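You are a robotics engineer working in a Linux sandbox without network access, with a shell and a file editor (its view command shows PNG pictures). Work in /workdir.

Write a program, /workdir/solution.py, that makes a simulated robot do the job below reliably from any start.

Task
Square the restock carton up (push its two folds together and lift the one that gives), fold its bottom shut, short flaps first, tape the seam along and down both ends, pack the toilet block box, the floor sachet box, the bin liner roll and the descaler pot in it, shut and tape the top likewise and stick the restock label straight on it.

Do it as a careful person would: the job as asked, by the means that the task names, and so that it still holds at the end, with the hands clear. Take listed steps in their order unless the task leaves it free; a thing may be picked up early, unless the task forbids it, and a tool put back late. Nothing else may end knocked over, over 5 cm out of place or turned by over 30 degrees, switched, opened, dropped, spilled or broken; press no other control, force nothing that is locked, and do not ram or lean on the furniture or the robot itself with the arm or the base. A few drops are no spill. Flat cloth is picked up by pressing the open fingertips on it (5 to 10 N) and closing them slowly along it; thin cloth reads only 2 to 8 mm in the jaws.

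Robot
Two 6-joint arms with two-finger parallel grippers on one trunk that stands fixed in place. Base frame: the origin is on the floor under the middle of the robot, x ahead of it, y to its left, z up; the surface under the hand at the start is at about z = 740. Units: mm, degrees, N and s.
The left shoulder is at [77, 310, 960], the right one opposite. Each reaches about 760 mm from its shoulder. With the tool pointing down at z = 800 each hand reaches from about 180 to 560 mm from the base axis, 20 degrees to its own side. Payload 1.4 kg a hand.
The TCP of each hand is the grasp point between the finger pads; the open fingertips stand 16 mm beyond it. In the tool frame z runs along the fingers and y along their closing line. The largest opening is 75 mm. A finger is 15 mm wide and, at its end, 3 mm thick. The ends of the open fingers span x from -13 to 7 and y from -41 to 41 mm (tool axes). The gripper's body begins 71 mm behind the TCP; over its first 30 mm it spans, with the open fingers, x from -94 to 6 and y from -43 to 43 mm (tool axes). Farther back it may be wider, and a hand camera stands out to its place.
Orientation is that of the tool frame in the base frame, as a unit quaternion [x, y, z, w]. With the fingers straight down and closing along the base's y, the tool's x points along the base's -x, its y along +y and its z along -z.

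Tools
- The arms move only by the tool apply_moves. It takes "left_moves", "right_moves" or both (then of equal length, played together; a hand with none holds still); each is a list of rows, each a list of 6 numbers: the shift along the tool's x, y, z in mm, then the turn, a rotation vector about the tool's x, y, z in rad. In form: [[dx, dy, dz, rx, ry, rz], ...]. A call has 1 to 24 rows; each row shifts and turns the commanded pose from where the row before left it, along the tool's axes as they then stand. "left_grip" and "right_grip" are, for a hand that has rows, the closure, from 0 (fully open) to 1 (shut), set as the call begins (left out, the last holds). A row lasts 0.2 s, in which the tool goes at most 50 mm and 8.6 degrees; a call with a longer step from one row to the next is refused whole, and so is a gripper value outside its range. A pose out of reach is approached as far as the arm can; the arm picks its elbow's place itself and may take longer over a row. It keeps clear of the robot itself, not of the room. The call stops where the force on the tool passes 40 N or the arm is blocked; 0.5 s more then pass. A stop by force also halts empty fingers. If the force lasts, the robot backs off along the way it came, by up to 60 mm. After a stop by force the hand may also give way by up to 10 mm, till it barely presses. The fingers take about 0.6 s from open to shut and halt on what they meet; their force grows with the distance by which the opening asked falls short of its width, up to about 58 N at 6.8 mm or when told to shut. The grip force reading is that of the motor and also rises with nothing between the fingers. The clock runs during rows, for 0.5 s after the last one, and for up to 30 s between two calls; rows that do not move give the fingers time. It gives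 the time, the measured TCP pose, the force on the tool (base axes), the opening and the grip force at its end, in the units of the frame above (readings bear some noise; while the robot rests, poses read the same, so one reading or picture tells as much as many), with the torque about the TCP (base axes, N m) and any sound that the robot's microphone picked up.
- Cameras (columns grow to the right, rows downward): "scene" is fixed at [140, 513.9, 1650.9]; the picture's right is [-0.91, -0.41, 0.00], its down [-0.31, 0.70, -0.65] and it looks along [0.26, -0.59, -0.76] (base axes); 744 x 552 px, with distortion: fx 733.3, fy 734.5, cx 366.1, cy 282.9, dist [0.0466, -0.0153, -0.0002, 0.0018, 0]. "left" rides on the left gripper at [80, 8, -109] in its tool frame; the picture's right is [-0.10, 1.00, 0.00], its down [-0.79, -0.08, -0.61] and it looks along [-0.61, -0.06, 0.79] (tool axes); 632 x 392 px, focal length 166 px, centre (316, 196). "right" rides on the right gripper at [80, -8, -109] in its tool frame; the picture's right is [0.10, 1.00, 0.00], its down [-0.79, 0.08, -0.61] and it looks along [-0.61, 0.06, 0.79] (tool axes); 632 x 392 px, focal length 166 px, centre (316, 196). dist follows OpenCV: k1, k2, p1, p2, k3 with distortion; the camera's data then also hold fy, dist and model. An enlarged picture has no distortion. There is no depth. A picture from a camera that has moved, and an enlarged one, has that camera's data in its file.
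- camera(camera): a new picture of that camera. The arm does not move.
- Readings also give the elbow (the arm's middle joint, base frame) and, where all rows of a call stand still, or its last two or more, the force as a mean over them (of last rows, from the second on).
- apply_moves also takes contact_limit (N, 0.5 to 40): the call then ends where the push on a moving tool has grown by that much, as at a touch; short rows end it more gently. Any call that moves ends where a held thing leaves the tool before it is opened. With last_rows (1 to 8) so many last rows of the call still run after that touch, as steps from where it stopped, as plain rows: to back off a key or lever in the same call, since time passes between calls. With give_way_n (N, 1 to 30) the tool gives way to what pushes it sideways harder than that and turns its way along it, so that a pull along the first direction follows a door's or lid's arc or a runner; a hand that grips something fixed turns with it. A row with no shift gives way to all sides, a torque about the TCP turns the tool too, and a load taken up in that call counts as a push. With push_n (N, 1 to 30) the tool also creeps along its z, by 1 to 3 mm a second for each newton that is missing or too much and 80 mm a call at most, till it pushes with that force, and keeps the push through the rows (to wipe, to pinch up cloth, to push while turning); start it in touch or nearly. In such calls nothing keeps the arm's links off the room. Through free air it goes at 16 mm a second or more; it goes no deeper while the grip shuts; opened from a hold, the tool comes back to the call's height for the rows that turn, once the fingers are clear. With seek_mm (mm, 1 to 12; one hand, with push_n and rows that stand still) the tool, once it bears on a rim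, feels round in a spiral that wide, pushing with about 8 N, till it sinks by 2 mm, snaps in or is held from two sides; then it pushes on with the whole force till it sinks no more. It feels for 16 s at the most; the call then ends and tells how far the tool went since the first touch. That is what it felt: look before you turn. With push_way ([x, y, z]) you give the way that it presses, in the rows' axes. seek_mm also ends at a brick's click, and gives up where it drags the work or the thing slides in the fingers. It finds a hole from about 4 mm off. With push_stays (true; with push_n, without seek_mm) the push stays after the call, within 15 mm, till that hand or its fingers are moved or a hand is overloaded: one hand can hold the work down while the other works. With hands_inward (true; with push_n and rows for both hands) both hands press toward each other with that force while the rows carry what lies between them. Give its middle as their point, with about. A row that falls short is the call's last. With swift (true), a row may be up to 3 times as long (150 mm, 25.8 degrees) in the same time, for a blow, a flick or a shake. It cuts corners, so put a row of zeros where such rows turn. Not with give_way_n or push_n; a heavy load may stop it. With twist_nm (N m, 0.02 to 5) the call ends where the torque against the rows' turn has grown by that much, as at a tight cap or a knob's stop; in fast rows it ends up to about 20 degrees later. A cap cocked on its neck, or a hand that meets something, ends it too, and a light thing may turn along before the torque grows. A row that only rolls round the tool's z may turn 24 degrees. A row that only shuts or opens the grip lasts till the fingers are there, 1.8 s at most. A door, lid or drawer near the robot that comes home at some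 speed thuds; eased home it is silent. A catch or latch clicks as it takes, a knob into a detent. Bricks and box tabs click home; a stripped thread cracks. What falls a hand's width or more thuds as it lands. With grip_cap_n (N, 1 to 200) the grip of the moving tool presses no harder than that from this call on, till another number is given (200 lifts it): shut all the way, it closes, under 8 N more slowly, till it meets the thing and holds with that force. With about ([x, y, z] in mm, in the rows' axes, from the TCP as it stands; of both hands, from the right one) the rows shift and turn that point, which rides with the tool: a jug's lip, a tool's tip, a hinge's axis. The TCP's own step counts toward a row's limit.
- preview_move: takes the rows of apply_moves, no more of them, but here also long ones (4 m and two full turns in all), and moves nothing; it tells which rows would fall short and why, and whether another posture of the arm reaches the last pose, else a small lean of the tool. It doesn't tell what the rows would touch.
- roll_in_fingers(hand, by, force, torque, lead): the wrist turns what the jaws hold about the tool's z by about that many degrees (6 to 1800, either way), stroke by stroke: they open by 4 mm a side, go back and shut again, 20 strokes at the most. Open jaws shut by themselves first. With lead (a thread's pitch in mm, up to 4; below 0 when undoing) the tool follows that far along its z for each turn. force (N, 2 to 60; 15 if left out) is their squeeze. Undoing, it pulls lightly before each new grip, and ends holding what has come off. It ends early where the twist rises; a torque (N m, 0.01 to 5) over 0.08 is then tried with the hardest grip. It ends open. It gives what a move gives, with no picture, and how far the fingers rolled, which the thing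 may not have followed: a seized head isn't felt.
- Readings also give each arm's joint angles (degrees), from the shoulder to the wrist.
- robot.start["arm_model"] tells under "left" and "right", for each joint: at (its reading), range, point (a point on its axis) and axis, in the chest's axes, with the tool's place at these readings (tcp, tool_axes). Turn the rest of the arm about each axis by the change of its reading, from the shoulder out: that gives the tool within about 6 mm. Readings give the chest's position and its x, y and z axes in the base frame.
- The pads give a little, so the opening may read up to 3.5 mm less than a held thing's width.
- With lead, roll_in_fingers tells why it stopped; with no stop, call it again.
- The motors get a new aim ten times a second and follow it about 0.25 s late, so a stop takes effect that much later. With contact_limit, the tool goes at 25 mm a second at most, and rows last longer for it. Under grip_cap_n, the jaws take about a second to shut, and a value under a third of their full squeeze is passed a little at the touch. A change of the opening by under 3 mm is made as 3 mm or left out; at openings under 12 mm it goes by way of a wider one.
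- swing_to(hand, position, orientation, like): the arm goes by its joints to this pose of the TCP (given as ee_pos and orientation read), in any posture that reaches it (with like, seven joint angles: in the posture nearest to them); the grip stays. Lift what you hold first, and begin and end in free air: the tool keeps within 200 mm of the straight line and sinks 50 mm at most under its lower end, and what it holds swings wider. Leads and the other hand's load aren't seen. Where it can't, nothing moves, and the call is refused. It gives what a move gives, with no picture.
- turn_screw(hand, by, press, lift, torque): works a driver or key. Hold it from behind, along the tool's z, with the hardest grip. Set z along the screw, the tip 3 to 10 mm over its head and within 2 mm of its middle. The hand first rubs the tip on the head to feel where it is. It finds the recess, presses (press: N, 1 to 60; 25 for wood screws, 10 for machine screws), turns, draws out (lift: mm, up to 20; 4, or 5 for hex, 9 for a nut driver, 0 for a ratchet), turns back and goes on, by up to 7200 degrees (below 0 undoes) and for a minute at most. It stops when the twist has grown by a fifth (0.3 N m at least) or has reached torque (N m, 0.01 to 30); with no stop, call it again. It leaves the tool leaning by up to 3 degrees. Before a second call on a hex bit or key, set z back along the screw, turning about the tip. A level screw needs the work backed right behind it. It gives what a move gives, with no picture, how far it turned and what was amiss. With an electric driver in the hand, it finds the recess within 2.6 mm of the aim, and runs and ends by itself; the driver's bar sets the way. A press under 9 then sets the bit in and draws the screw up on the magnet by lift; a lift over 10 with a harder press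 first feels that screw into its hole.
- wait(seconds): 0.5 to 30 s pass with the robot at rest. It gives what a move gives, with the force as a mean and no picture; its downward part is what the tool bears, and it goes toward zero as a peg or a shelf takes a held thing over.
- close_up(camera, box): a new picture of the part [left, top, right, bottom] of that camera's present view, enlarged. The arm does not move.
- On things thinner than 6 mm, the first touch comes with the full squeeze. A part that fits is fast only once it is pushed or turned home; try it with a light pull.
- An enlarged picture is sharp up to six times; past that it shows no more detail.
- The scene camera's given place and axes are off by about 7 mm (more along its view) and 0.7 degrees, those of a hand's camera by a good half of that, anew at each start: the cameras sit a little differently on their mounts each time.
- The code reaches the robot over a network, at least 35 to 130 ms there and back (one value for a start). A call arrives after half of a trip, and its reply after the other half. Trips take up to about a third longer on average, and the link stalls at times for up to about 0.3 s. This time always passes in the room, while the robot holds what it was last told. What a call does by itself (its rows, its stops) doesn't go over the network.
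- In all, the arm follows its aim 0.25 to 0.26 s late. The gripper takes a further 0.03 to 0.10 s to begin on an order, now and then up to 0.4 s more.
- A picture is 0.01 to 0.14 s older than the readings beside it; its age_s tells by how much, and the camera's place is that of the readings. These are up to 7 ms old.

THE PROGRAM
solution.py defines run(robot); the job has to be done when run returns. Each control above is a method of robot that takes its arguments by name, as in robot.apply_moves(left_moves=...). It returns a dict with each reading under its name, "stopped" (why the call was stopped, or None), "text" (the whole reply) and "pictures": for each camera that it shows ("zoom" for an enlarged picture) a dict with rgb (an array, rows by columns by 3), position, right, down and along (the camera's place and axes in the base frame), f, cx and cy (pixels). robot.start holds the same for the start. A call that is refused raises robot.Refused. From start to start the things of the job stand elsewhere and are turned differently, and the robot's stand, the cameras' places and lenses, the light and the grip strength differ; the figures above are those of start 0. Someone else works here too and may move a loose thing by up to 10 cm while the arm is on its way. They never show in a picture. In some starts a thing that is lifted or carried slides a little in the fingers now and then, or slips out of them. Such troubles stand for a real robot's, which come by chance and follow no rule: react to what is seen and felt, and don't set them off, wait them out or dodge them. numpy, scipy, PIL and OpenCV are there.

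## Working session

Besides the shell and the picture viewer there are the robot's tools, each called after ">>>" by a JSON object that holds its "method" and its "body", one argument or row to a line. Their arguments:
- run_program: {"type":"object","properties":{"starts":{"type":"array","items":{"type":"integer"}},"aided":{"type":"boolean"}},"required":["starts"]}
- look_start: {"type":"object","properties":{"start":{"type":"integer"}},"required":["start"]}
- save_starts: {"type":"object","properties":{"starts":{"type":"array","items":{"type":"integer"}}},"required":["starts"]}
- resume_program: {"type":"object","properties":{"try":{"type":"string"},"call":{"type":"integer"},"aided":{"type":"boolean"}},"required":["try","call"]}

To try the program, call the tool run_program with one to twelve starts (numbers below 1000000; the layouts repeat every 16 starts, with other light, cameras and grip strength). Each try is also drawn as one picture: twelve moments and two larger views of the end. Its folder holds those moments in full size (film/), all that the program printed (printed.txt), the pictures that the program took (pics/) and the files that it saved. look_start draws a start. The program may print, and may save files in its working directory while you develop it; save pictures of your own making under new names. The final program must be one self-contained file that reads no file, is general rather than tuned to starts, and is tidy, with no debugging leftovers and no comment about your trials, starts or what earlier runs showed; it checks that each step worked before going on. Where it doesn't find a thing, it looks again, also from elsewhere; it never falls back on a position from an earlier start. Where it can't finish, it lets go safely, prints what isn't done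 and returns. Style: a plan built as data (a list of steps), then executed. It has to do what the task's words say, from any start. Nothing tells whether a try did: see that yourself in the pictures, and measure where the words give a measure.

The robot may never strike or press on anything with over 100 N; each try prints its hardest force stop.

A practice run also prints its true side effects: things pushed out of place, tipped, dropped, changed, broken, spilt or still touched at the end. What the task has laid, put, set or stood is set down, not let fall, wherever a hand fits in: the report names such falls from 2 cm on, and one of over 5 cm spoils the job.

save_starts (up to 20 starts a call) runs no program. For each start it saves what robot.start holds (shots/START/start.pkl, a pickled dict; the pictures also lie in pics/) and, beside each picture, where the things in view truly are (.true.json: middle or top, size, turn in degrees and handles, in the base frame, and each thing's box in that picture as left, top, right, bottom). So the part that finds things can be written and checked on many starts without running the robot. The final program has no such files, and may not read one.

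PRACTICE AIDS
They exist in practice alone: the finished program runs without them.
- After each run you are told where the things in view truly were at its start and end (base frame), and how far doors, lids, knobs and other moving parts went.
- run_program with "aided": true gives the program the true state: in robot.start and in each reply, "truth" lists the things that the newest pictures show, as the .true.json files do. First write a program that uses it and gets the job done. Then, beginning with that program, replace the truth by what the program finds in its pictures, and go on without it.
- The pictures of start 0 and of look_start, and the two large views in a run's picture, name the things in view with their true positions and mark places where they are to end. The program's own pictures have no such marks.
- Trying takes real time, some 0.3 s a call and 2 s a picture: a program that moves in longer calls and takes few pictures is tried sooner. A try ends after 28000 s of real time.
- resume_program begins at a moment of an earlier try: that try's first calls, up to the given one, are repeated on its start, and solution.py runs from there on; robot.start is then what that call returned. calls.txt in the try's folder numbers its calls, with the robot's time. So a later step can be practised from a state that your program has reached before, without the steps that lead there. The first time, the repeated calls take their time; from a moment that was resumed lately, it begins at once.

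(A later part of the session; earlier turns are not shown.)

```bash
cd /workdir && cat job.py | head -430
```

```text
from scene import *
from itertools import islice


class Opening(Carrying):
    """Making room, squaring the carton up and turning it."""

    @staticmethod
    def beside(path, point, way):
        """Where a fingertip comes in, presses at a point of a thing that goes along a path, and leaves;
        and the ways in which it presses. The path rests for two moments at either end."""
        ways, back, over = path[:, :3, :3] @ way, np.zeros((len(path), 1)), np.zeros((len(path), 1))
        back[[0, 1, -2, -1]], over[[0, -1]] = 19, 30
        return place(path, point) - back * ways + over * UP, ways

    def clamp(self, tracks, ways, force, width=0):
        """Take the carton between the hands, lead it along their tracks and let it go."""
        left, right = self.arms
        self.gather([tracks[left][0], tracks[right][0]], (width, width))
        for arm in self.arms:
            arm.point = TIP - np.sign(tracks[arm][2, :3, 1] @ ways[arm][2]) * np.array([0, width / 2, 0])
        self.move({arm: track[1:3] for arm, track in tracks.items()}, mm=9)
        spans = []
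        for k in range(2, len(tracks[left]) - 2):
            self.move({arm: track[k] for arm, track in tracks.items()}, {arm: force * ways[arm][k] for arm in tracks}, mm=13, deg=4)
            spans.append(np.linalg.norm(left.working - right.working))
            if k % 2: self.watch(f'clamped {spans[-1]:.0f}', 650, (left.tip + right.tip) / 2)
            if spans[-1] < spans[0] - 8 - force:
                raise Failed('the carton has slipped from between the hands')
        self.unclamp(tracks)
        left.point = right.point = TIP

    def unclamp(self, tracks):
        self.move({arm: [arm.now, *shifted(arm.now, (track[-2:] - track[-3])[:, :3, 3])] for arm, track in tracks.items()},
                  dict.fromkeys(tracks, np.zeros((3, 3))), mm=10)

    def sliding(self, name, goal, grips, steep):
        """The tracks in which two fingertips slide a thing over the table, the ways in which they press, and the score.
        The grips give each hand a point on the thing and a way to press."""
        path = np.array([between(self.at[name], goal, t) for t in np.linspace(-0.5, 1.5, 9).clip(0, 1)])
        room, tracks, ways, scores = [[*TRUNK, *self.room(name), *self.shape(T)] for T in path], {}, {}, []
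        others = [block(pose(point), (150, 150, 2000)) for point in place(path, grips[1][0])]
        for arm, grip in zip(self.arms, grips):
            points, ways[arm] = self.beside(path, *grip)
            bite = ways[arm] @ STANCES[:, :, 2].T + 0.35 * (ways[arm] @ STANCES[:, :, 0].T).clip(None, 0)
            tracks[arm], score = arm.stroke(points, [near + [other] for near, other in zip(room, others)], arm.hand(0, 20),
                                            4 * unit(ways[arm] - steep * UP) @ STANCES[:, :, 2].T - 1e5 * (bite < -0.1))
            others = [arm.body(T, 0, 55) for T in tracks[arm]]
            scores.append(score)
        return tracks, ways, min(scores)

    def move_carton(self, goal):
        tracks, ways, score = self.sliding('carton', goal, [([side * (LONG / 2 + 5), 45, 10], [-side, 0, 0]) for side in (1, -1)], 0.6)
        self.note('shove', 'both', 'score', score, tracks[self.left][2, :3, 2], tracks[self.right][2, :3, 2])
        if score <= 0:
            raise Failed('the hands cannot reach to slide the carton')
        self.clamp(tracks, ways, 8)
        self.box = goal
        self.look('carton', 50, 20)

    def dragging(self, goal):
        """Ways to slide the flat carton by two spots on its top, the handiest first."""
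        x, y = grid(np.arange(100, -261, -60), [-100, -30, 30, 100])
        spots = np.c_[x, y, 0 * x + 8]
        ends = place(np.array([self.at['flat carton'], goal]), spots)
        strain = [np.abs(np.linalg.norm(ends[..., :2] - [60, 300 * arm.side], axis=-1) - 360).max(0) ** 2 / 1e4
                  + (260 - ends[..., 0].min(0)).clip(0) / 20 + np.abs(y) / 200 for arm in self.arms]
        costs = strain[0][:, None] + strain[1] + np.abs(ends[0, :, None, 1] - ends[0, :, 1] - 280) / 40
        for pair in np.transpose(np.unravel_index(np.argsort(costs, axis=None)[:3], costs.shape)):
            self.note('spots', spots[pair, :2].ravel())
            yield self.sliding('flat carton', goal, [(spot, -UP) for spot in spots[pair]], 0)

    def move_flat(self, goal, tracks):
        """Press two fingertips on the flat carton and draw it along."""
        self.gather([track[0] for track in tracks.values()], (0, 0))
        self.confirm('flat carton')
        self.move({arm: track[1:3] for arm, track in tracks.items()}, mm=9)
        self.move({arm: track[2] for arm, track in tracks.items()}, dict.fromkeys(tracks, -5 * UP))
        self.watch('pressed', 650, goal[:3, 3])
        ways = {arm: np.diff(place(track[2:-2], TIP), axis=0) for arm, track in tracks.items()}
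        self.move({arm: track[3:-2] for arm, track in tracks.items()},
                  {arm: 2.2 * way / np.linalg.norm(way, axis=1, keepdims=True).clip(4) - 5 * UP for arm, way in ways.items()}, mm=9, deg=4)
        self.watch('drawn', 650, goal[:3, 3])
        self.unclamp(tracks)
        self.at['flat carton'] = goal
        self.look('flat carton', 60, 25)

    def squaring(self, flat):
        """For each hand: the best track along which to open a flat carton, the point that does it, and its score."""
        along, near = flat[:3, 0], flat[:3, 1]
        inward, away, flip = grid([24, 30, 36, 43], np.arange(-10, 51, 6), [1, -1])
        arc = np.array([0, 30, 60, 90, 115, 140])
        paths = {self.left: [[FOLD_A + 12, 0, 60], [FOLD_A + 12, 0, 1], [FOLD_A - 5, 0, 1]],
                 self.right: np.r_[[[FOLD_C - 22, 0, 60], [FOLD_C - 22, 0, 0]], np.c_[FOLD_B - 175 * cos(arc), 0 * arc, 7 + 165 * sin(arc)]]}
        plans = {}
        for arm, path in paths.items():
            way = -UP - arm.side * np.outer(np.tan(np.radians(inward)), along) - np.outer(np.tan(np.radians(away)), near)
            point = TIP - np.outer(flip, [0, 20, 0]) * (arm is self.right)
            tracks = pose(place(flat, path), axes(way, flip[:, None] * near)[:, None], point[:, None])
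            scores = arm.rate(tracks, [[*TRUNK, *self.room('flat carton')]] * len(path), arm.hand(40 * (arm is self.right), 35))
            liking = -np.abs(away - 16) / 80 - np.abs(inward - (43 if arm is self.left else 30)) / 25
            k = np.argmax(np.where(scores > 0, scores.clip(None, 1) + liking, scores - 9))
            plans[arm] = tracks[k], point[k], min(scores[k], (arm.strength(tracks[k, 1], -arm.side * along) - 14) / 3.5)
        return plans

    def squarable(self, flat):
        return min(score for _, _, score in self.squaring(flat).values())

    def choose_station(self):
        """The spot nearest to the arms' favourite where the carton has room to stand and turn."""
        spots = np.transpose(grid(np.arange(400, 490, 10), np.arange(-190, -80, 10), [TABLE + 20]))
        lack = (140 - self.inside(spots)).clip(0) + (185 - clearance(spots[:, None] + [NONE, 40 * UP], 0, self.room('flat carton')[1:])).clip(0)
        self.station = spots[np.argmin(2 * lack + np.linalg.norm(spots[:, :2] - STATION, axis=1)), :2]

    def flat_move(self):
        """The nearest pose to which the flat carton can be slid and at which both hands reach its folds well, and the hands' tracks."""
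        flat = self.at['flat carton']
        x, y, turn = grid(*[np.arange(-200, 201, 25)] * 2, np.arange(-45, 46, 15))
        poses = pose(flat[:3, 3] + np.c_[x, y, 0 * x], spin(UP, turn) @ flat[:3, :3])
        rim = dotted(rectangle(FOLD_C, FOLD_A, -136, 136, 4), 60)[0]
        here, there, room = place(flat, rim), place(poses, rim), self.room('flat carton')[1:]
        away, gap = np.linalg.norm(there - here, axis=-1).mean(1), clearance(here, 0, room)
        free = np.all([clearance(here + t * (there - here), 0, room) > min(30, gap + 30 * t) for t in (0.25, 0.5, 0.75, 1)], 0)
        free &= (self.inside(there).min(1) > -20) & (away > 1)
        goals = (goal for goal in poses[free][np.argsort(away[free])] if self.squarable(goal) > 1.1)
        for goal in islice(goals, 10):
            self.note('flat goal', step(flat, goal) * [1, 1, 1, 57, 57, 57])
            for tracks, _, score in self.dragging(goal):
                self.note('nudge', 'both', 'score', score, tracks[self.left][2, :3, 2], tracks[self.right][2, :3, 2])
                if score > 0.4:
                    return goal, tracks
        raise Failed('there is no place to square the carton up')

    def clear_goods(self, flats, hands=()):
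        """Move the goods that lie where the hands, the flat carton or the opened one need room, or that it would shut in."""
        keep_out = [*self.keep_out(), *hands] + [block(flat, (440, 300, 200), [-80, 0, 0]) for flat in flats]
        with self.without('flat carton', *GOODS):
            keep_out += [arm.body(plan[0][1], 40, 15) for arm, plan in self.squaring(flats[-1]).items()]
            guns = [T for T in (self.at['tape gun'], self.gun_readying()[3]) if T is not None]
        keep_out += [(place(T, GUN[:, :3]), GUN[:, 3] + 32) for T in guns]
        box = self.facing(self.station, UPRIGHT, PACKING)
        for name in [*GOODS] * 2:
            later = max(self.on_table(arm, name, self.at[name][None], self.grips(name)[0], carton(box, WIDEST)).max()
                        for arm in self.arms)
            if self.intrusion(name, keep_out) > 5 or later < 0.2:
                way = self.staging(name, box, keep_out, 0.45)
                if way[0] > 0.12:
                    self.carry(name, *way)

    def make_room(self):
        """Choose where the carton is to stand, clear the goods from there and slide the flat carton within reach."""
        if 'carton' in self.at:
            return
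        if self.attempt > 1:
            self.ready_gun()
        for _ in range(4):
            flat = self.at['flat carton']
            with self.without(*GOODS):
                self.choose_station()
                if self.squarable(flat) > 0.5:
                    break
                goal, tracks = self.flat_move()
            self.clear_goods([between(flat, goal, t) for t in np.linspace(0, 1, 4)],
                             [arm.body(T, 0, 15) for arm, track in tracks.items() for T in track[1:-1:2]])
            self.move_flat(goal, tracks)
        self.clear_goods([self.at['flat carton']])
        self.choose_station()
        self.note('station', self.station)

    def square_up(self):
        """Push the two folds together, lift the one that gives, and bend the walls over till they stay square."""
        left, right = self.arms
        if 'carton' in self.at:
            return
        plans = self.squaring(self.at['flat carton'])
        self.note('square', 'both', 'score', min(plan[2] for plan in plans.values()))
        if min(score for _, _, score in plans.values()) < 0.25:
            raise Failed('the hands cannot reach the folds')
        self.gather([track[0] for track, _, _ in plans.values()], (0, 40))
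        self.confirm('flat carton')
        flat, right.point = self.at['flat carton'], plans[right][1]
        along = flat[:3, 0]

        def to(arm, point):
            return pose(point, plans[arm][0][0, :3, :3], arm.point)

        def arc(angles, lower=0):
            angles, lower = np.asarray(angles), np.asarray(lower)
            return to(right, fold + np.outer(172 - 172 * cos(angles) - 0.5 * lower, along) + np.outer(172 * sin(angles) - lower, UP))

        def squeeze(force, track):
            track = np.reshape(track, (-1, 4, 4))
            self.move({left: [left.aim] * len(track), right: track}, {left: -force * along - 8 * UP, right: force * along}, mm=4)
            if (right.working - place(right.aim, right.point)) @ along > 12 + force:
                self.slips += 1
                raise Failed('a fingertip has slipped off its fold')
            return np.linalg.norm(left.working - right.working)

        spots = {left: place(flat, [FOLD_A + 11, 0, 0]), right: place(flat, [FOLD_C - 16, 0, 0])}
        self.move({arm: to(arm, spot + np.outer([25, 8], UP)) for arm, spot in spots.items()}, mm=10)
        self.move({arm: to(arm, spot) for arm, spot in spots.items()}, dict.fromkeys(self.arms, -2 * UP), mm=3)
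        table = right.working[2]
        self.note('table', left.working, right.working)
        if max(table, left.working[2]) > TABLE + 12:
            raise Failed('a fingertip has not come down on the table')
        self.move({left: to(left, left.working), right: to(right, right.working + 6 * UP)}, {left: -8 * UP, right: NONE})
        fold = np.r_[(left.working - (FOLD_A - FOLD_C + 4) * along)[:2], table + 5]
        self.go(right, to(right, fold), mm=4)
        self.go(right, to(right, fold + 3 * along), push=3 * along, mm=4)
        fold, hardest, miss = right.working - 1.5 * along, min(24, *[arm.strength(arm.now, -arm.side * along) for arm in self.arms]), 0
        hook = np.outer([-10, -12, -10, -4, 2], along) + np.outer([4, 24, 0, 0, 0], UP)
        for rise in np.array([7.5, 8.5, 6.5, 9.2]) - 0.8 * (self.slips % 3):
            fold[2] = table + rise
            for _ in range(8):
                self.go(right, to(right, fold + hook - miss * UP), push=np.zeros((5, 3)), mm=6)
                self.note(rise, right.working - fold, 'miss', miss)
                if abs(right.working[2] - fold[2]) < 1:
                    break
                miss += 0.7 * (right.working[2] - fold[2])
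            squeeze(4, right.aim)
            shut = squeeze(10, to(right, right.working - 1.5 * along + UP))
            squeeze(hardest, shifted(right.aim, 10 * UP))
            self.go(right, arc([8, 14]), mm=4)
            squeeze(10, arc([22, 30]))
            span = squeeze(6, arc([37, 44, 50], [1, 4, 7]))
            self.watch('lifted', 600, flat[:3, 3] - 85 * along)
            self.note(shut, span)
            if span < shut - 29:
                break
            squeeze(4, arc([40, 30, 20, 10, 0]))
        else:
            raise Failed('the flat carton does not give')
        flat = shifted(flat, along * ((left.working - flat[:3, 3]) @ along - FOLD_A))
        angles = np.arange(55, 91, 5)
        forces = np.interp(angles, [35, 60, 90], [7, 4, 3])[:, None] * along
        self.move({left: [left.aim] * len(angles), right: arc(angles, np.interp(angles, [35, 80], [0, 20]))},
                  {left: -forces - 6 * UP, right: forces - 3 * UP}, mm=15)
        self.move({left: left.aim, right: right.aim}, {left: NONE, right: along - 12 * UP})
        if np.linalg.norm(right.working - place(right.aim, right.point)) > 40:
            squeeze(3, arc(np.arange(80, -1, -10)))
            raise Failed('the carton has not opened')
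        self.flat, self.form = self.at.pop('flat carton'), Form(corner=80)
        self.box = pose(place(flat, [-15, 0, WIDE / 2]), axes(flat[:3, 1], along))
        self.go(left, shifted(left.aim, 25 * along + 30 * UP))
        self.park(left)
        self.watch('pressed', 600, flat[:3, 3] + 80 * UP)
        self.go(right, shifted(arc(np.arange(95, 141, 5), 18), -10 * along), push=-5 * UP, mm=10)
        self.watch('over', 600, flat[:3, 3] + 80 * UP)
        self.go(right, shifted(arc(np.arange(135, 84, -5), 18), -10 * along), push=-2 * UP, mm=15)
        self.go(right, [shifted(right.aim, 25 * UP - 8 * along), shifted(right.aim, 55 * UP - 50 * along)], push=NONE, mm=12)
        right.point = TIP
        self.box = shifted(self.box, -30 * along)
        self.look('carton', 50, 15)

    def stand_up(self, height, turn):
        """Tip the carton, which lies open toward the robot, upright by its upper long flap."""
        arm, start, goal = self.right, self.box, self.facing(self.station, height, turn)
        if start[2, 2] > 0.5:
            return
        edge = np.array([0, WIDE / 2 + 2, TABLE - goal[2, 3]])
        here = pose(place(start, edge), start[:3, :3])
        there = pose(place(goal, edge), goal[:3, :3] @ spin([1, 0, 0], -90))
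        pivots = np.array([here] * 4 + [shifted(here, 22 * UP), shifted(there, 22 * UP)] + [there] * 5)
        skew, flip = grid(np.arange(-45, 46, 15), [1, -1])
        corners = np.transpose(grid([-122, 122], [-87], [edge[2], 50]))
        plans = []
        for tip, top in zip(*grid([28, 36, 45], [62, 70, 80, 90])):
            angles = np.r_[0, 0, tip / 2, tip, tip, 50, 50, top, (top + 90) / 2, 90, 90]
            boxes = pivots @ pose(NONE, spin([1, 0, 0], angles), edge)
            loose = spin([-1, 0, 0], angles - angles.clip(tip, top))
            jaws = loose @ (spin([0, 1, 0], skew) @ axes(-UP, flip[:, None] * [1, 0, 0]))[:, None]
            tracks = boxes @ pose([-WIDE / 2 * cos(self.form.corner), -WIDE / 2, RIM[3] + 62], jaws)
            tracks[:, [0, -1]] = tracks[:, [0, -1]] @ pose(-55 * UP)
            scores = arm.rate(tracks, [[*TRUNK, *self.room(), *self.shape(T)[:-2]] for T in boxes], arm.hand(50))
            scores = np.minimum(scores, 0.5 + clearance(place(boxes, corners), 0, self.room()[1:]).min() / 30)
            merit = np.where(scores > 0, scores.clip(None, 0.8) - np.abs(skew) / 200 + (tip + top) / 150, scores - 9)
            plans.append((merit.max(), tracks[merit.argmax()], top))
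        merit, track, top = max(plans, key=lambda plan: plan[0])
        self.note('stand up', 'right', 'score', merit, 'top', top, 'z', track[0, :3, 2].round(1))
        if merit < -1:
            raise Failed('the right hand cannot reach to stand the carton up')
        self.park(self.left)
        self.reach(arm, track[0], 60)
        track[:5] = self.confirm('carton', [arm]) @ track[:5]
        self.go(arm, track[1:4], mm=11)
        self.pinch(arm)
        self.watch('pinched')
        self.maybe = [(goal, self.form)]
        self.go(arm, track[4:7], mm=15, deg=4)
        self.go(arm, track[7], mm=10, deg=3)
        self.watch('tipped')
        self.go(arm, arm.aim, width=18)
        self.go(arm, track[8:10], mm=10)
        self.go(arm, arm.aim, width=44)
        self.go(arm, shifted(track[10], 10 * UP), mm=14)
        self.box, self.maybe = goal, [(goal @ pose(edge, spin([1, 0, 0], -90), edge), self.form)]
        self.look('carton', 40, 15)
        if self.box[2, 2] < 0.5:
            raise Failed('the carton has fallen back')

    def turn_over(self):
        """Clamp the carton's end walls with the pads of two fingers, close to the near side so that its weight
        helps, give it a quarter turn and set it down on its side."""
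        if self.box[2, 2] < 0.5:
            return
        goal = self.facing(self.station + [30, 0], self.box[2, 3], TURNING)
        if self.astray(goal):
            self.move_carton(goal)
        start, form, axis = self.box @ pose(NONE, spin([1, 0, 0], 180)), Form(lower=SHUT), np.array([0, -56, 9])
        roll, height, part = np.transpose([(0, 127, 0)] * 3 + [(6, 160, 0.1), (22, 194, 0.2), (45, 210, 0.2), (68, 202, 0.2),
                                                              (84, 174, 0.2)] + [(90, 141, 1)] * 3)
        spots = place(start, axis) + part[:, None] * (goal[:3, 3] - place(start, axis))
        path = pose(np.c_[spots[:, :2], TABLE + height], spin(start[:3, 0], roll) @ start[:3, :3], axis)
        tracks, ways = {}, {}
        for arm in self.arms:
            points, ways[arm] = self.beside(path, axis + [arm.side * (LONG / 2 + 2), 0, 0], [-arm.side, 0, 0])
            facing = STANCES[:, :, 1] @ ways[arm][0]
            most, k = grid([55, 68, 84], np.flatnonzero(np.abs(facing) > 0.62))
            turns = spin(start[:3, 0], np.minimum(roll, most[:, None])) @ STANCES[k, None]
            pads = TIP - np.outer(np.sign(facing[k]), [0, 37, 0])
            clear = pose(points - 14 * ways[arm], turns, pads[:, None])
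            track = self.best(arm, clear, [carton(T, form) for T in path], arm.hand(74), 'turn the carton', most / 100)
            tracks[arm] = shifted(track, 14 * ways[arm])
            self.note(ways[arm][0] @ track[0, :3, :3], np.degrees(np.linalg.norm(step(track[0], track[-1])[3:])))
        self.maybe = [(path[-1], form)]
        self.clamp(tracks, ways, 10, 74)
        self.maybe, self.box, self.form = [(self.box, self.form)], path[-1], form
        self.watch('set down')
        self.look('carton', 50, 15)
        if self.box[2, 2] > 0.5:
            raise Failed('the carton has not turned')


class Closing(Opening):
    """Folding and taping the upper end of the carton."""

    def flap_point(self, k, angles, radii, along, out=5):
        """Points just outside (or inside) an upper flap at these angles, and the ways in which a finger presses there."""
        frames = self.box @ flap_frame(k, angles) @ pose(np.stack(np.broadcast_arrays(out, along, radii), -1))
        return frames[:, :3, 3], -np.sign(out) * frames[:, :3, 0]

    def taping_pose(self):
        return self.facing(np.array([max(self.station[0], STATION[0]), self.station[1]]), self.box[2, 3], TAPING)

    def bears(self, arm, what):
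        """Check that a hand which presses on the flaps has come down to the carton's top, and no farther."""
        self.note('bears', arm.name, place(np.linalg.inv(self.box), arm.tip) - TOP * UP)
        if not -22 < arm.tip[2] - self.box[2, 3] - TOP < 22:
            raise Failed(f'{what} not lie flat')

    def pinch_track(self, k, angles, others, boxes=None):
        """Poses in which the left hand holds the end of a long flap at these angles; first and last stand back."""
        side, boxes = 1 if k == 2 else -1, np.array([self.box] * len(angles)) if boxes is None else boxes
        skew, flip = grid(np.arange(30, 91, 5), [1, -1])
        jaws = pose([0, -100 * side, 64], spin([side, 0, 0], skew) @ axes(-UP, flip[:, None] * [0, 1, 0]))
        tracks = boxes @ flap_frame(k, np.array(angles)) @ jaws[:, None]
        tracks[:, [0, -1]] = tracks[:, [0, -1]] @ pose(-50 * UP)
        shapes = [self.shape(T, upper=(90, 90, *self.form.upper[2:])) for T in boxes]
        shapes = [shape[:3 * k + 1] + shape[3 * k + 2:] + more for shape, more in zip(shapes, others)]
        return self.best(self.left, tracks, shapes, self.left.hand(24, 20), 'hold a long flap')

    def astride(self, faces, shapes, gape):
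        """Bring each hand, with open jaws, over its flap. Returns the tracks in which the pad of one finger, which does
        not slip as its back would, follows the points on that flap's face; and the ways in which the pads press."""
        room, faces, plans = [[*TRUNK, *self.room(), *shape] for shape in shapes], dict(zip(self.arms, faces)), []
        for order in (self.arms, self.arms[::-1]):
            others, tracks, scores = [block(self.box, (300, 300, 2000), [-160 * order[0].side, 0, 0])] * len(room), {}, []
            for arm in order:
                points, ways = faces[arm]
                facing = STANCES[:, :, 1] @ ways[0]
                liking = 6 * (ways @ STANCES[:, :, 2].T).clip(None, 0.2) + 3 * np.abs(facing) - 1e5 * (np.abs(facing) < 0.6)
                tracks[arm], score = arm.stroke(points, [near + [other] for near, other in zip(room, others)], arm.hand(gape, 30),
                                                liking, TIP - np.outer(np.sign(facing), [0, gape / 2, 0]))
                others = [arm.body(T, gape, 40) for T in tracks[arm]]
                scores.append(score)
            plans.append((min(scores), tracks))
        score, tracks = max(plans, key=lambda plan: plan[0])
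        self.note('astride', 'both', 'score', score, *[(faces[arm][1][k] @ tracks[arm][k, :3, :3] * 10).round() for arm in self.arms for k in (2, -1)])
        if score < -0.4:
            raise Failed('the hands cannot reach the flaps')
        self.gather([tracks[arm][0] for arm in self.arms], (gape, gape))
        moved = self.confirm('carton')
        return {arm: moved @ tracks[arm] for arm in self.arms}, {arm: ways for arm, (_, ways) in faces.items()}

    def spread(self):
        """Bend both long flaps outward at once, so that they are out of the way of the short ones and of the goods.
        On a further try, each in turn gets the longer lever."""
        lean, angles = self.form.upper, np.array([21, 21, 2, -12, -23, -34, -45])
        if lean[0] > 30 or lean[2] < 0 and not self.attempt:
            return
        self.restore(PACKING)
        levers = (68, 68) if not self.attempt else (74, 52) if self.attempt % 2 else (52, 74)
        faces = [self.flap_point(k, angles, np.r_[115, [lever] * 6], 5 - 0.7 * (90 - self.form.corner), -2) for k, lever in zip((2, 3), levers)]
        tracks, ways = self.astride(faces, [self.shape(upper=(*lean[:2], a, a)) for a in angles.clip(None, 0)], 66)
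        self.reform(upper=(*lean[:2], SPREAD, SPREAD))
        self.move(tracks, {arm: way * np.interp(-angles, [0, 15], [0, 6 + min(self.attempt, 2)])[:, None] for arm, way in ways.items()}, mm=8)
        self.watch('spread')
        self.move({arm: [track[2], track[1], shifted(track[0], 10 * ways[arm][2] + 15 * UP)] for arm, track in tracks.items()},
                  dict.fromkeys(self.arms, np.zeros((3, 3))), mm=12)
        self.watch('free')

    def fold_short(self):
        """Bend both short flaps in at once, so far that they spring back to lie nearly flat. The pads
        press a little toward the sharper corners, which brings a skewed carton square."""
        left, right = self.arms
        if min(self.form.upper[:2]) > 50:
            return
        self.restore(FOLDING)
        angles, long = np.r_[-8, -8, np.linspace(0, 120, 10)], self.form.upper[2:]
        radii, along = np.r_[115, np.interp(angles[1:], [45, 120], [68, 60])], np.interp(self.form.corner, [60, 85, 90], [24, 10, 0])
        shapes = [self.shape(upper=(*[max(a, 0) + 8] * 2, 0, 0), corner=90) for a in angles]
        tracks, ways = self.astride([self.flap_point(k, angles, radii, along, 2) for k in (0, 1)], shapes, 36)
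        forces = np.interp(angles, [0, 15, 60, 100], [0, 3.5, 7, 5])[:, None]
        self.maybe = [(self.box, self.form._replace(upper=(68, 68, *long), corner=90))]
        for part in (slice(5), slice(5, None)):
            self.move({arm: track[part] for arm, track in tracks.items()}, {arm: (way * forces)[part] for arm, way in ways.items()}, mm=8)
            self.watch('short in')
            lags = [(place(arm.aim, TIP) - arm.tip) @ way[part][-1] for arm, way in ways.items()]
            self.note('lag', np.array(lags))
            if max(lags) > 40 or sum(lags) > (60 if part.start else 24):
                raise Failed('a short flap is caught')
        self.form = self.maybe.pop()[1]
        self.move({arm: shifted(arm.aim, 75 * UP + 10 * arm.side * self.box[:3, 0]) for arm in self.arms}, dict.fromkeys(self.arms, NONE), mm=15)
        self.watch('free')
        before = self.box
        self.look('carton')
        if abs(step(before, self.box)[0]) > 32:
            self.expect((0, 68, *long), (68, 0, *long))
            raise Failed('a short flap has pushed the carton away')
```

```bash
cd /workdir && cat job.py | tail -n +431
```

```text
    def bend_near(self):
        """Hold both short flaps down with the right hand while the left bends the near flap over them
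        and draws the carton round by it."""
        left, right = self.arms
        if self.form.upper[2] > 35:
            return
        self.restore(FOLDING)
        goal, box = self.taping_pose(), self.box
        head, lean = np.arange(-20, 21, 5), self.form.upper[2]
        bar = pose(place(box, [56, -15, RIM[0] + 2]), leaning(heading(box[:3, 0]) + head, 39, 180), TIP)
        bar = self.best(right, shifted(bar[:, None], np.outer([50, 0], UP)), [self.shape(upper=(115, 115, 0, -60))] * 2,
                        right.hand(0, 20), 'hold the short flaps', -np.abs(head) / 20)
        boxes = np.array([box] * 6 + [between(box, goal, 0.5)] + [goal] * 3)
        track = self.pinch_track(2, [lean, lean, 20, 38, 66, 38, 38, 38, 57, 57], [[right.body(bar[1], 0)]] * 4 + [[]] * 6, boxes)
        self.gather([track[0], bar[0]], (50, 0))
        self.go(left, track[1], mm=15)
        self.pinch(left)
        self.go(left, track[1], push=-7 * UP)
        self.go(right, bar[1], push=-3 * UP, mm=8)
        self.watch('barred')
        self.expect((76, 76, 22, self.form.upper[3]), (88, 88, 55, self.form.upper[3]))
        self.go(left, track[2:4], push=-6 * UP, mm=6, deg=3)
        self.go(right, shifted(bar[1] @ pose(-20 * UP), 80 * UP), push=NONE, mm=12)
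        self.go(left, track[4], push=-5 * UP, mm=6, deg=3)
        self.form = self.maybe.pop()[1]
        self.watch('bent')
        self.go(left, track[5], push=NONE, mm=8, deg=4)
        self.box, self.maybe = goal, [(box, self.form)]
        self.go(left, track[6:8], mm=10, deg=3)
        self.go(left, track[8], push=-5 * UP, mm=6, deg=3)
        self.watch('turned')
        self.look('carton', 40, 20, [right])

    def shut_near(self):
        """Press the near flap shut with the right hand, once the carton stands as taping needs it."""
        left, right = self.arms
        goal = self.taping_pose()
        self.note('off goal', step(goal, self.box) * [1, 1, 1, 57, 57, 57])
        if self.astray(goal) or self.aside()[1] < 0.25:
            self.let_go()
            self.move_carton(goal)
        angles = np.r_[30, 45, 57, 70, 80, 90]
        points, ways = self.flap_point(2, angles, 64, 70)
        forces = ways * np.array([0, 0, 3, 5, 6, 9])[:, None]
        shapes = [self.shape(upper=(90, 90, max(a, 55) + 8, self.form.upper[3])) + [left.body()] for a in angles]
        shapes[-1].append(left.body(self.shutting([])[-1], 44))
        track = self.stroke(right, points, shapes, right.hand(0, 20), 'fold a long flap')
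        self.reach(right, track[0], 0)
        self.go(right, track[1:3], push=forces[1:3], mm=8)
        if left.push.any():
            self.go(left, left.aim, push=NONE, width=30)
            self.go(left, left.aim @ pose(-50 * UP), mm=12)
        self.go(right, track[3:], push=forces[3:], mm=8)
        self.watch('near shut')
        self.bears(right, 'the near flap does')
        self.reform(upper=(90, 90, 90, self.form.upper[3]))
        self.look('carton', arms=[left])

    def bend_far(self):
        """Bend the far flap in with the left hand, far enough to stay leaning."""
        left, right = self.arms
        lean = self.form.upper[3]
        if lean > 0:
            return
        track = self.pinch_track(3, [lean, lean, 25, 50, 70, 50, 30, 30], [[right.body()]] * 8)
        self.reach(left, track[0], 50)
        self.go(left, track[1], mm=15)
        self.pinch(left)
        self.expect((88, 88, 55, 28))
        self.go(left, track[2:5], push=np.outer([-5, -5, -5], UP), mm=6, deg=3)
        self.form, self.maybe = self.form._replace(upper=(90, 90, 90, 28)), []
        self.watch('bent')
        self.go(left, track[5:7], push=NONE, mm=8, deg=4)
        self.go(left, left.aim, width=30)
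        self.go(left, track[7], mm=12)

    def shutting(self, others):
        """The track in which the open left hand comes down astride the far flap and shuts it with the outer finger."""
        points, ways = self.flap_point(3, np.r_[8, 8, 30, 45, 60, 75, 90], np.r_[105, [64] * 6], 85)
        points += np.outer([33, 33, 22, 22, 22, 22, 22], self.box[:3, 1]) + 2 * ways
        tilt, flip = grid(np.arange(0, 61, 10), [0, 180])
        tracks = pose(points, leaning(heading(self.box[:3, 0]) + 180, tilt, flip)[:, None], TIP)
        return self.best(self.left, tracks, [self.shape(upper=SHUT) + others] * 7, self.left.hand(44, 25), 'hold the flaps')

    def shut_far(self):
        """Shut the far flap with the left hand, which then bears on both sides of the seam."""
        left, right = self.arms
        track, ways = self.shutting([right.body()]), self.flap_point(3, np.arange(30, 91, 15), 64, 85)[1]
        self.reach(left, track[0], 66)
        self.go(left, track[1], mm=12)
        self.go(left, track[2:], push=ways * np.array([0, 2.5, 5, 6.5, 10])[:, None], width=44, mm=8)
        self.move({left: left.aim, right: right.aim}, {left: -15 * UP, right: NONE})
        self.go(right, shifted(right.aim, 40 * UP), mm=12)
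        self.watch('held')
        self.bears(left, 'the long flaps do')
        self.reform(upper=SHUT)
        self.look('carton', arms=[right])

    def gun_seat(self):
        """How the tape gun sits between the pads, going by the dark ring on its roll."""
        view, seat = self.snap(self.right, (66, 0, 566, 310)), np.zeros(3)
        ring = cv2.morphologyEx(np.log(view.rgb[..., 0] + np.float32(6)), cv2.MORPH_BLACKHAT, np.ones((11, 11))).clip(0, 1)
        for mm, counts in ((1.5, (16, 3, 26)), (0.6, (4, 4, 4)), (0.2, (5, 5, 5))):
            seats = seat + np.transpose(grid(*[np.arange(-n, n + 1) * mm for n in counts])) * [1, 1, 0.64]
            where = view.pixels(GUN_RING, self.right.now @ np.linalg.inv(slipped(seats)))
            fits = sample(cv2.GaussianBlur(ring, (0, 0), 0.7 + 1.5 * mm), where).mean(1)
            seat = seats[fits.argmax()]
        self.note('seat', seat, fits.max())
        if fits.max() < 0.3:
            raise Failed('the tape gun does not sit right in the jaws')
        return seat

    def follow_gun(self, first):
        """Allow for how far the tape gun has slipped since it sat as at first. Returns by how much it has turned."""
        name, arm, grip, origin = self.held
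        slip = (self.gun_seat() - first) * [1, 0, 1]
        self.hold(name, arm, slipped(slip * (np.abs(slip) > [3, 0, 1.5])), origin)
        arm.point = place(np.linalg.inv(self.held[2]), NONE)
        if not np.allclose(grip, self.held[2]):
            self.go(arm, arm.aim @ np.linalg.inv(grip) @ self.held[2], mm=7, deg=3)
        return abs(slip[2])

    def take_gun(self):
        """Bring the tape gun before the near end wall; if it turns in the jaws on the way, take it anew. Returns how it sat."""
        for allowed in (8, 8, 14):
            self.grasp('tape gun', self.right, TAPING_GRIP)
            seat = self.gun_seat()
            self.go(self.right, shifted(self.right.aim, 60 * UP), mm=15)
            self.reach(self.right, gun_pose(self.box, -165, -66, 80) @ TAPING_GRIP)
            if self.follow_gun(seat) < allowed:
                return seat
            self.set_down()
        raise Failed('the tape gun keeps turning in the jaws')

    def roll(self, frame, path, hold, cant=0):
        """Lead the gun's roller along rows of (x, z, lean, push along the seam, push down), while the left
        hand keeps the carton where it is. Returns how often the tape was heard to unroll."""
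        left, right, seam = self.left, self.right, frame[:3, 0]
        x, z, lean, along, down = np.transpose(path)
        self.move({right: gun_pose(frame, x, z, lean, cant) @ self.held[2], left: [left.aim] * len(x)},
                  {right: np.outer(along, seam) - np.outer(down, UP), left: -np.outer(0.65 * along, seam) - hold * UP}, mm=7, deg=3)
        self.roller(path[-1])
        if np.linalg.norm(right.working - place(right.aim, right.point)) > 28:
            raise Failed('the roller is stuck')
        return self.heard.count('rip')

    def aside(self, grip=TAPING_GRIP):
        """The best pose for the left hand to hold the carton out of the tape gun's way, and its score."""
        left, right, box = self.left, self.right, self.box
        ahead = [(10, 10, 95), (60, 10, 110), (112, 10, 128), (144, 0, 145), (134, -20, 155), (134, -62, 155), (140, -60, 115)]
        guns = np.array([gun_pose(box, *row) for row in ahead])
        obstacles = [right.body(T @ grip, 22, 70) for T in guns] + [(place(T, GUN[:, :3]), GUN[:, 3] + 10) for T in guns]
        x, k = grid([20, 60, 95], np.flatnonzero(STANCES[:, 2, 2] < -0.5))
        spots = pose(place(box, np.c_[x, 0 * x - 55, 0 * x + TOP + 2]), STANCES[k], TIP)
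        scores = left.rate(spots[:, None], [[*TRUNK, *self.room(), *self.shape(upper=SHUT), *obstacles]], left.hand(0, 30))
        best = np.argmax(np.where(scores > 0, scores - x / 200, scores - 1))
        self.note('aside', 'left', 'score', scores[best])
        return spots[best], scores[best]

    def hold_aside(self):
        """Move the left hand from the seam to where the tape gun can pass it."""
        left, box, (hold, score) = self.left, self.box, self.aside(self.held[2])
        if score < -0.8:
            raise Failed('the left hand has no room to hold the carton')
        self.go(left, left.aim, push=NONE)
        self.go(left, shifted(left.aim, 25 * UP + 10 * box[:3, 0]), mm=10)
        self.reach(left, shifted(hold, 25 * UP), 0)
        self.go(left, hold, mm=8)
        self.go(left, hold, push=-8 * UP)
        self.watch('half')

    def tape(self):
        """Roll one strip up the near end wall, along the seam and down the far end wall, and cut it there."""
        left, right, box, seat = self.left, self.right, self.box, self.take_gun()
        self.roll(box, [(-135, -66, 80, 0, 0), (-133, -66, 80, 5, 0)], 15)
        frame = box @ pose([place(np.linalg.inv(box), right.working)[0] + 133, 0, 0])
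        near = self.roll(frame, [(-133, -7, 80, 5, -0.8)], 15)
        if not near:
            raise Failed('the tape does not take on the end wall')
        self.roll(frame, [(-135, -7, 80, 0, 0), (-141, 0, 82, 0, 0), (-139, 20, 85, 0, 0), (-128, 28, 88, 0, 0), (-111, 28, 90, 0, 0)], 15)
        self.follow_gun(seat)
        along = self.roll(frame, [(-111, 14, 90, 0, 1), (-111, 11, 90, 0, 7)], 12)
        frame = frame @ pose([0, 0, place(np.linalg.inv(box), right.working)[2] - TOP - 11])
        along += self.roll(frame, [(-60, 11, 92, 0.5, 7)], 12) + self.roll(frame, [(10, 11, 95, 0.5, 7)], 12)
        self.hold_aside()
        self.follow_gun(seat)
        along += self.roll(frame, [(112, 11, 128, 0.5, 7)], 8)
        self.roll(frame, [(112, 12, 130, 0, 0), (120, 24, 134, 0, 0), (140, 20, 140, 0, 0), (150, 2, 148, 0, 0), (148, -16, 155, 0, 0)], 12, 3)
        far = self.roll(frame, [(136, -16, 155, 0, 0), (134, -16, 155, -4.5, 0)], 15, 3)
        frame = frame @ pose([place(np.linalg.inv(frame), right.working)[0] - 134, 0, 0])
        far += self.roll(frame, [(134, -66, 155, -4.5, 0.5)], 15, 3)
        self.note('rips', near, along, far)
        for lean in (130, 122, 114):
            self.roll(frame, [(max(136, 122 + 12 * cos(lean) + 28.6 * sin(lean)), -64, lean, -4.5, 0)], 15)
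            if 'snap' in self.heard:
                break
        self.roll(frame, [(140, -62, lean, 0, 0), (160, -50, 125, 0, 0), (165, 35, 115, 0, 0)], 5)
        self.go(left, left.aim, push=NONE)
        self.go(left, shifted(left.aim, 40 * UP), mm=10)
        self.reform(taped=True)
        self.watch('taped')
        self.park(left)
        self.follow_gun(seat)
        self.set_down()
        views = self.look('carton', 40, 15)
        self.watch('taped2', 400)
        seam = self.shows(views, place(self.box, dotted(rectangle(-115, 115, -8, 8, TOP), 10)[0]), 'orange')
        self.note('seam', seam)
        if seam < 0.6 or not far:
            raise Failed('the tape does not cover the seam and both ends')


class Job(Closing):
    """The whole job."""

    def labelling(self, box):
        """The best way to lay the label on the carton at this pose: its score, the arm and the grip."""
        tilt, skew, flip = grid([15, 22, 29, 36], np.arange(-45, 46, 15), [1, -1])
        grips = pose([0, -44, 0], spin(UP, skew) @ axes(np.c_[0 * tilt, cos(tilt), -sin(tilt)], flip[:, None] * [1, 0, 0]), TIP)
        picks, puts, ways = self.at['label'] @ grips, box @ LABEL_PLACE @ grips, []
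        room = [[*TRUNK, *self.room(), *self.shape(box)]] * 3
        for arm in self.arms:
            scores = np.minimum(*[arm.rate(np.stack([T @ pose(-50 * UP), T, shifted(T, 70 * UP)], 1), room, arm.hand(width, bare))
                                  for T, width, bare in ((picks, 24, 30), (puts, 10, 50))])
            scores = np.where(scores > 0, scores.clip(None, 0.9) - np.abs(skew) / 100 - np.abs(tilt - 25) / 100, scores - 1)
            ways.append((scores.max(), arm, grips[scores.argmax()]))
        return max(ways, key=lambda way: way[0])

    def present(self):
        """Move the carton to where a hand can lay the label on it."""
        x, y, turn = grid([-40, 0, 40], [-80, -40, 0], [75, 90, 105])
        boxes = pose(np.c_[self.station + np.c_[x, y], 0 * x + UPRIGHT], spin(UP, turn))
        rim = place(boxes, dotted(rectangle(-122, 122, -87, 87, 0), 60)[0])
        boxes = boxes[(clearance(rim, 0, self.room()[1:]) > 20) & (self.inside(rim).min(1) > 0)]
        merits = [self.labelling(box)[0] - np.linalg.norm(step(self.box, box) * [1, 1, 1, 0, 0, 100]) / 600 for box in boxes]
        if merits and max(merits) > self.labelling(self.box)[0] + 0.1:
            self.move_carton(boxes[np.argmax(merits)])

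    def peel_label(self):
        """Pinch the label by its free end and lift it off its feeder."""
        if self.label:
            return
        score, arm, grip = self.labelling(self.box)
        self.note('label', arm.name, 'score', score, grip[:3, 2])
        if score < -1:
            raise Failed('no hand can bring the label to the carton')
        self.park(self.other(arm))
        self.reach(arm, self.at['label'] @ grip @ pose(-50 * UP), 26)
        self.confirm('label', [arm])
        pick = self.at['label'] @ grip
        self.go(arm, pick, mm=10)
        self.settle(arm, place(pick, TIP))
        self.go(arm, arm.aim, width=0)
        self.watch('pinched', 300, pick[:3, 3], arm.name)
        self.go(arm, shifted(pick, 95 * UP), mm=6)
        self.watch('peeled', 300, arm.tip, arm.name)
        points = place(self.at['label'], filled(LABEL))
        left_behind = self.shows(self.glance(points, arms=[arm]), points, 'white')
        self.note('left behind', left_behind)
        if left_behind > 0.7:
            raise Failed('the label is still on its feeder')
        x, y = grid([-30, 0, 30], [0, 30])
        arm.held = np.c_[place(np.linalg.inv(grip), np.c_[x, y - 10, -25 - y]), np.full(6, 22)]
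        self.label = arm, grip

    def dabbing(self, arm, points, others):
        """The best track in which a fingertip comes down on these points of the label, and its score."""
        points = place(self.box @ LABEL_PLACE, np.c_[points, np.zeros(len(points))])
        stances = STANCES[STANCES[:, 2, 2] < -0.5]
        tracks = pose(points, stances[:, None], TIP)
        scores = arm.rate(tracks, [[*TRUNK, *self.room(), *self.shape(), *others]] * len(points), arm.hand(0, 30))
        scores = np.where(scores > 0, scores.clip(None, 1) - stances[:, 2, 2], scores)
        self.note('dab', arm.name, 'score', scores.max(), stances[scores.argmax(), :, 2])
        return tracks[scores.argmax()], scores.max()

    def press(self, arm, T):
        self.go(arm, [shifted(T, 22 * UP), shifted(T, 6 * UP)], mm=16)
        self.go(arm, [T, T], push=np.outer([2, 7], -UP))

    def lift(self, arm):
        self.go(arm, [arm.aim, shifted(arm.aim, 22 * UP)], push=np.zeros((2, 3)), mm=11)

    def lay_label(self):
        """Bring the label's hanging end down on the carton first, lay the rest after it, and hold it
        down with the other hand while the fingers come off its glue."""
        if not self.label:
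            return
        arm, grip = self.label
        helper, droop = self.other(arm), np.array([60, 44, 33, 22, 11, 0])
        way = self.box @ LABEL_PLACE @ pose(np.c_[0 * droop, 97 - 97 * cos(droop.clip(0, 44)), 105 * sin(droop)]) @ grip
        self.reach(arm, way[0])
        self.watch('over', 400)
        arm.held = NOTHING
        self.go(arm, way[1:], mm=6)
        self.go(arm, arm.aim, push=-3 * UP)
        self.watch('laid', 400)
        track, score = self.dabbing(helper, [(0, 30)], [arm.body(width=12, berth=60)])
        if score > 0:
            self.reach(helper, shifted(track[0], 22 * UP), 0)
            self.press(helper, track[0])
        self.go(arm, arm.aim, push=NONE, width=12)
        self.label = None
        self.watch('opened', 400)
        self.go(arm, [way[-1] @ pose(-25 * UP), way[-1] @ pose(-60 * UP)], mm=6)
        self.watch('let go', 400)
        self.lift(helper)

    def smooth_label(self):
        """Press the label down all over, and see that it lies on the carton's top."""
        self.clear()
        self.look('carton')
        points = [(0, 0), (24, -38), (-24, -38), (-24, 0), (-24, 38), (24, 38), (24, 0)]
        arm, (track, score) = max(((arm, self.dabbing(arm, points, [])) for arm in self.arms), key=lambda way: way[1][1])
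        if score <= 0:
            raise Failed('no hand can reach the label')
        self.reach(arm, shifted(track[0], 22 * UP), 0)
        for T in track:
            self.press(arm, T)
            self.lift(arm)
        self.watch('dabbed', 400)
        T, shares, _ = MODELS['stuck label'].fit(self.look('carton'), self.box @ LABEL_PLACE, 30, 20)
        off = step(self.box @ LABEL_PLACE, T)
        self.note('stuck', off[:2], np.degrees(off[5]), shares * 100)
        if shares[0] < 0.6:
            raise Failed('the label is not on the carton')
        if abs(np.degrees(off[5])) > 8:
            print(f'The label is stuck {abs(np.degrees(off[5])):.0f} degrees askew.')


class Step(NamedTuple):
    what: str
    action: Callable
    args: tuple = ()
    back: int = 0       # how many earlier steps a failure undoes


def closing(end):
    return [Step('lay the tape gun ready', Job.ready_gun),
            Step(f'spread the long {end} flaps', Job.spread),
            Step(f'fold the short {end} flaps in', Job.fold_short, back=1),
            Step(f'bend the near {end} flap over them', Job.bend_near, back=1),
            Step(f'shut the near {end} flap', Job.shut_near),
            Step(f'bend the far {end} flap', Job.bend_far, back=1),
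            Step(f'shut the far {end} flap', Job.shut_far, back=2),
            Step(f'tape the {end}', Job.tape, back=7)]


PLAN = [Step('find the things', Job.take_stock),
        Step('make room for the carton', Job.make_room),
        Step('square the carton up', Job.square_up, back=1),
        Step('stand it bottom up', Job.stand_up, (ON_FLAPS, FOLDING)),
        *closing('bottom'),
        Step('lay the carton on its side', Job.turn_over),
        Step('stand it on its bottom', Job.stand_up, (UPRIGHT, PACKING)),
        Step('spread the long top flaps', Job.spread),
        *[Step(f'pack the {name}', Job.pack, (name,)) for name in GOODS],
        *closing('top'),
        Step('put the tape gun back', Job.return_gun),
        Step('turn the carton for the label', Job.present),
        Step('peel the label off', Job.peel_label),
        Step('lay the label on the carton', Job.lay_label),
        Step('press the label down', Job.smooth_label),
        Step('draw the hands clear', Job.clear)]
TRIES = 5


def execute(job, k=0):
    failures = [0] * len(PLAN)
    while k < len(PLAN):
        what, action, args, back = PLAN[k]
        job.attempt = sum(failures[k:k + 2])
        job.begin(k, what)
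        try:
            action(job, *args)
            k += 1
        except (Failed, job.robot.Refused) as trouble:
            print(f'Could not {what}: {trouble}.')
            job.trouble(trouble)
            failures[k] += 1
            job.recover()
            if failures[k] == TRIES:
                print('Not done: ' + '; '.join(later.what for later in PLAN[k:]) + '.')
                return
            k = k - back if 'carton' in job.at else min(k, 1)
    print('The job is done.')


def run(robot):
    execute(Job(robot))
```

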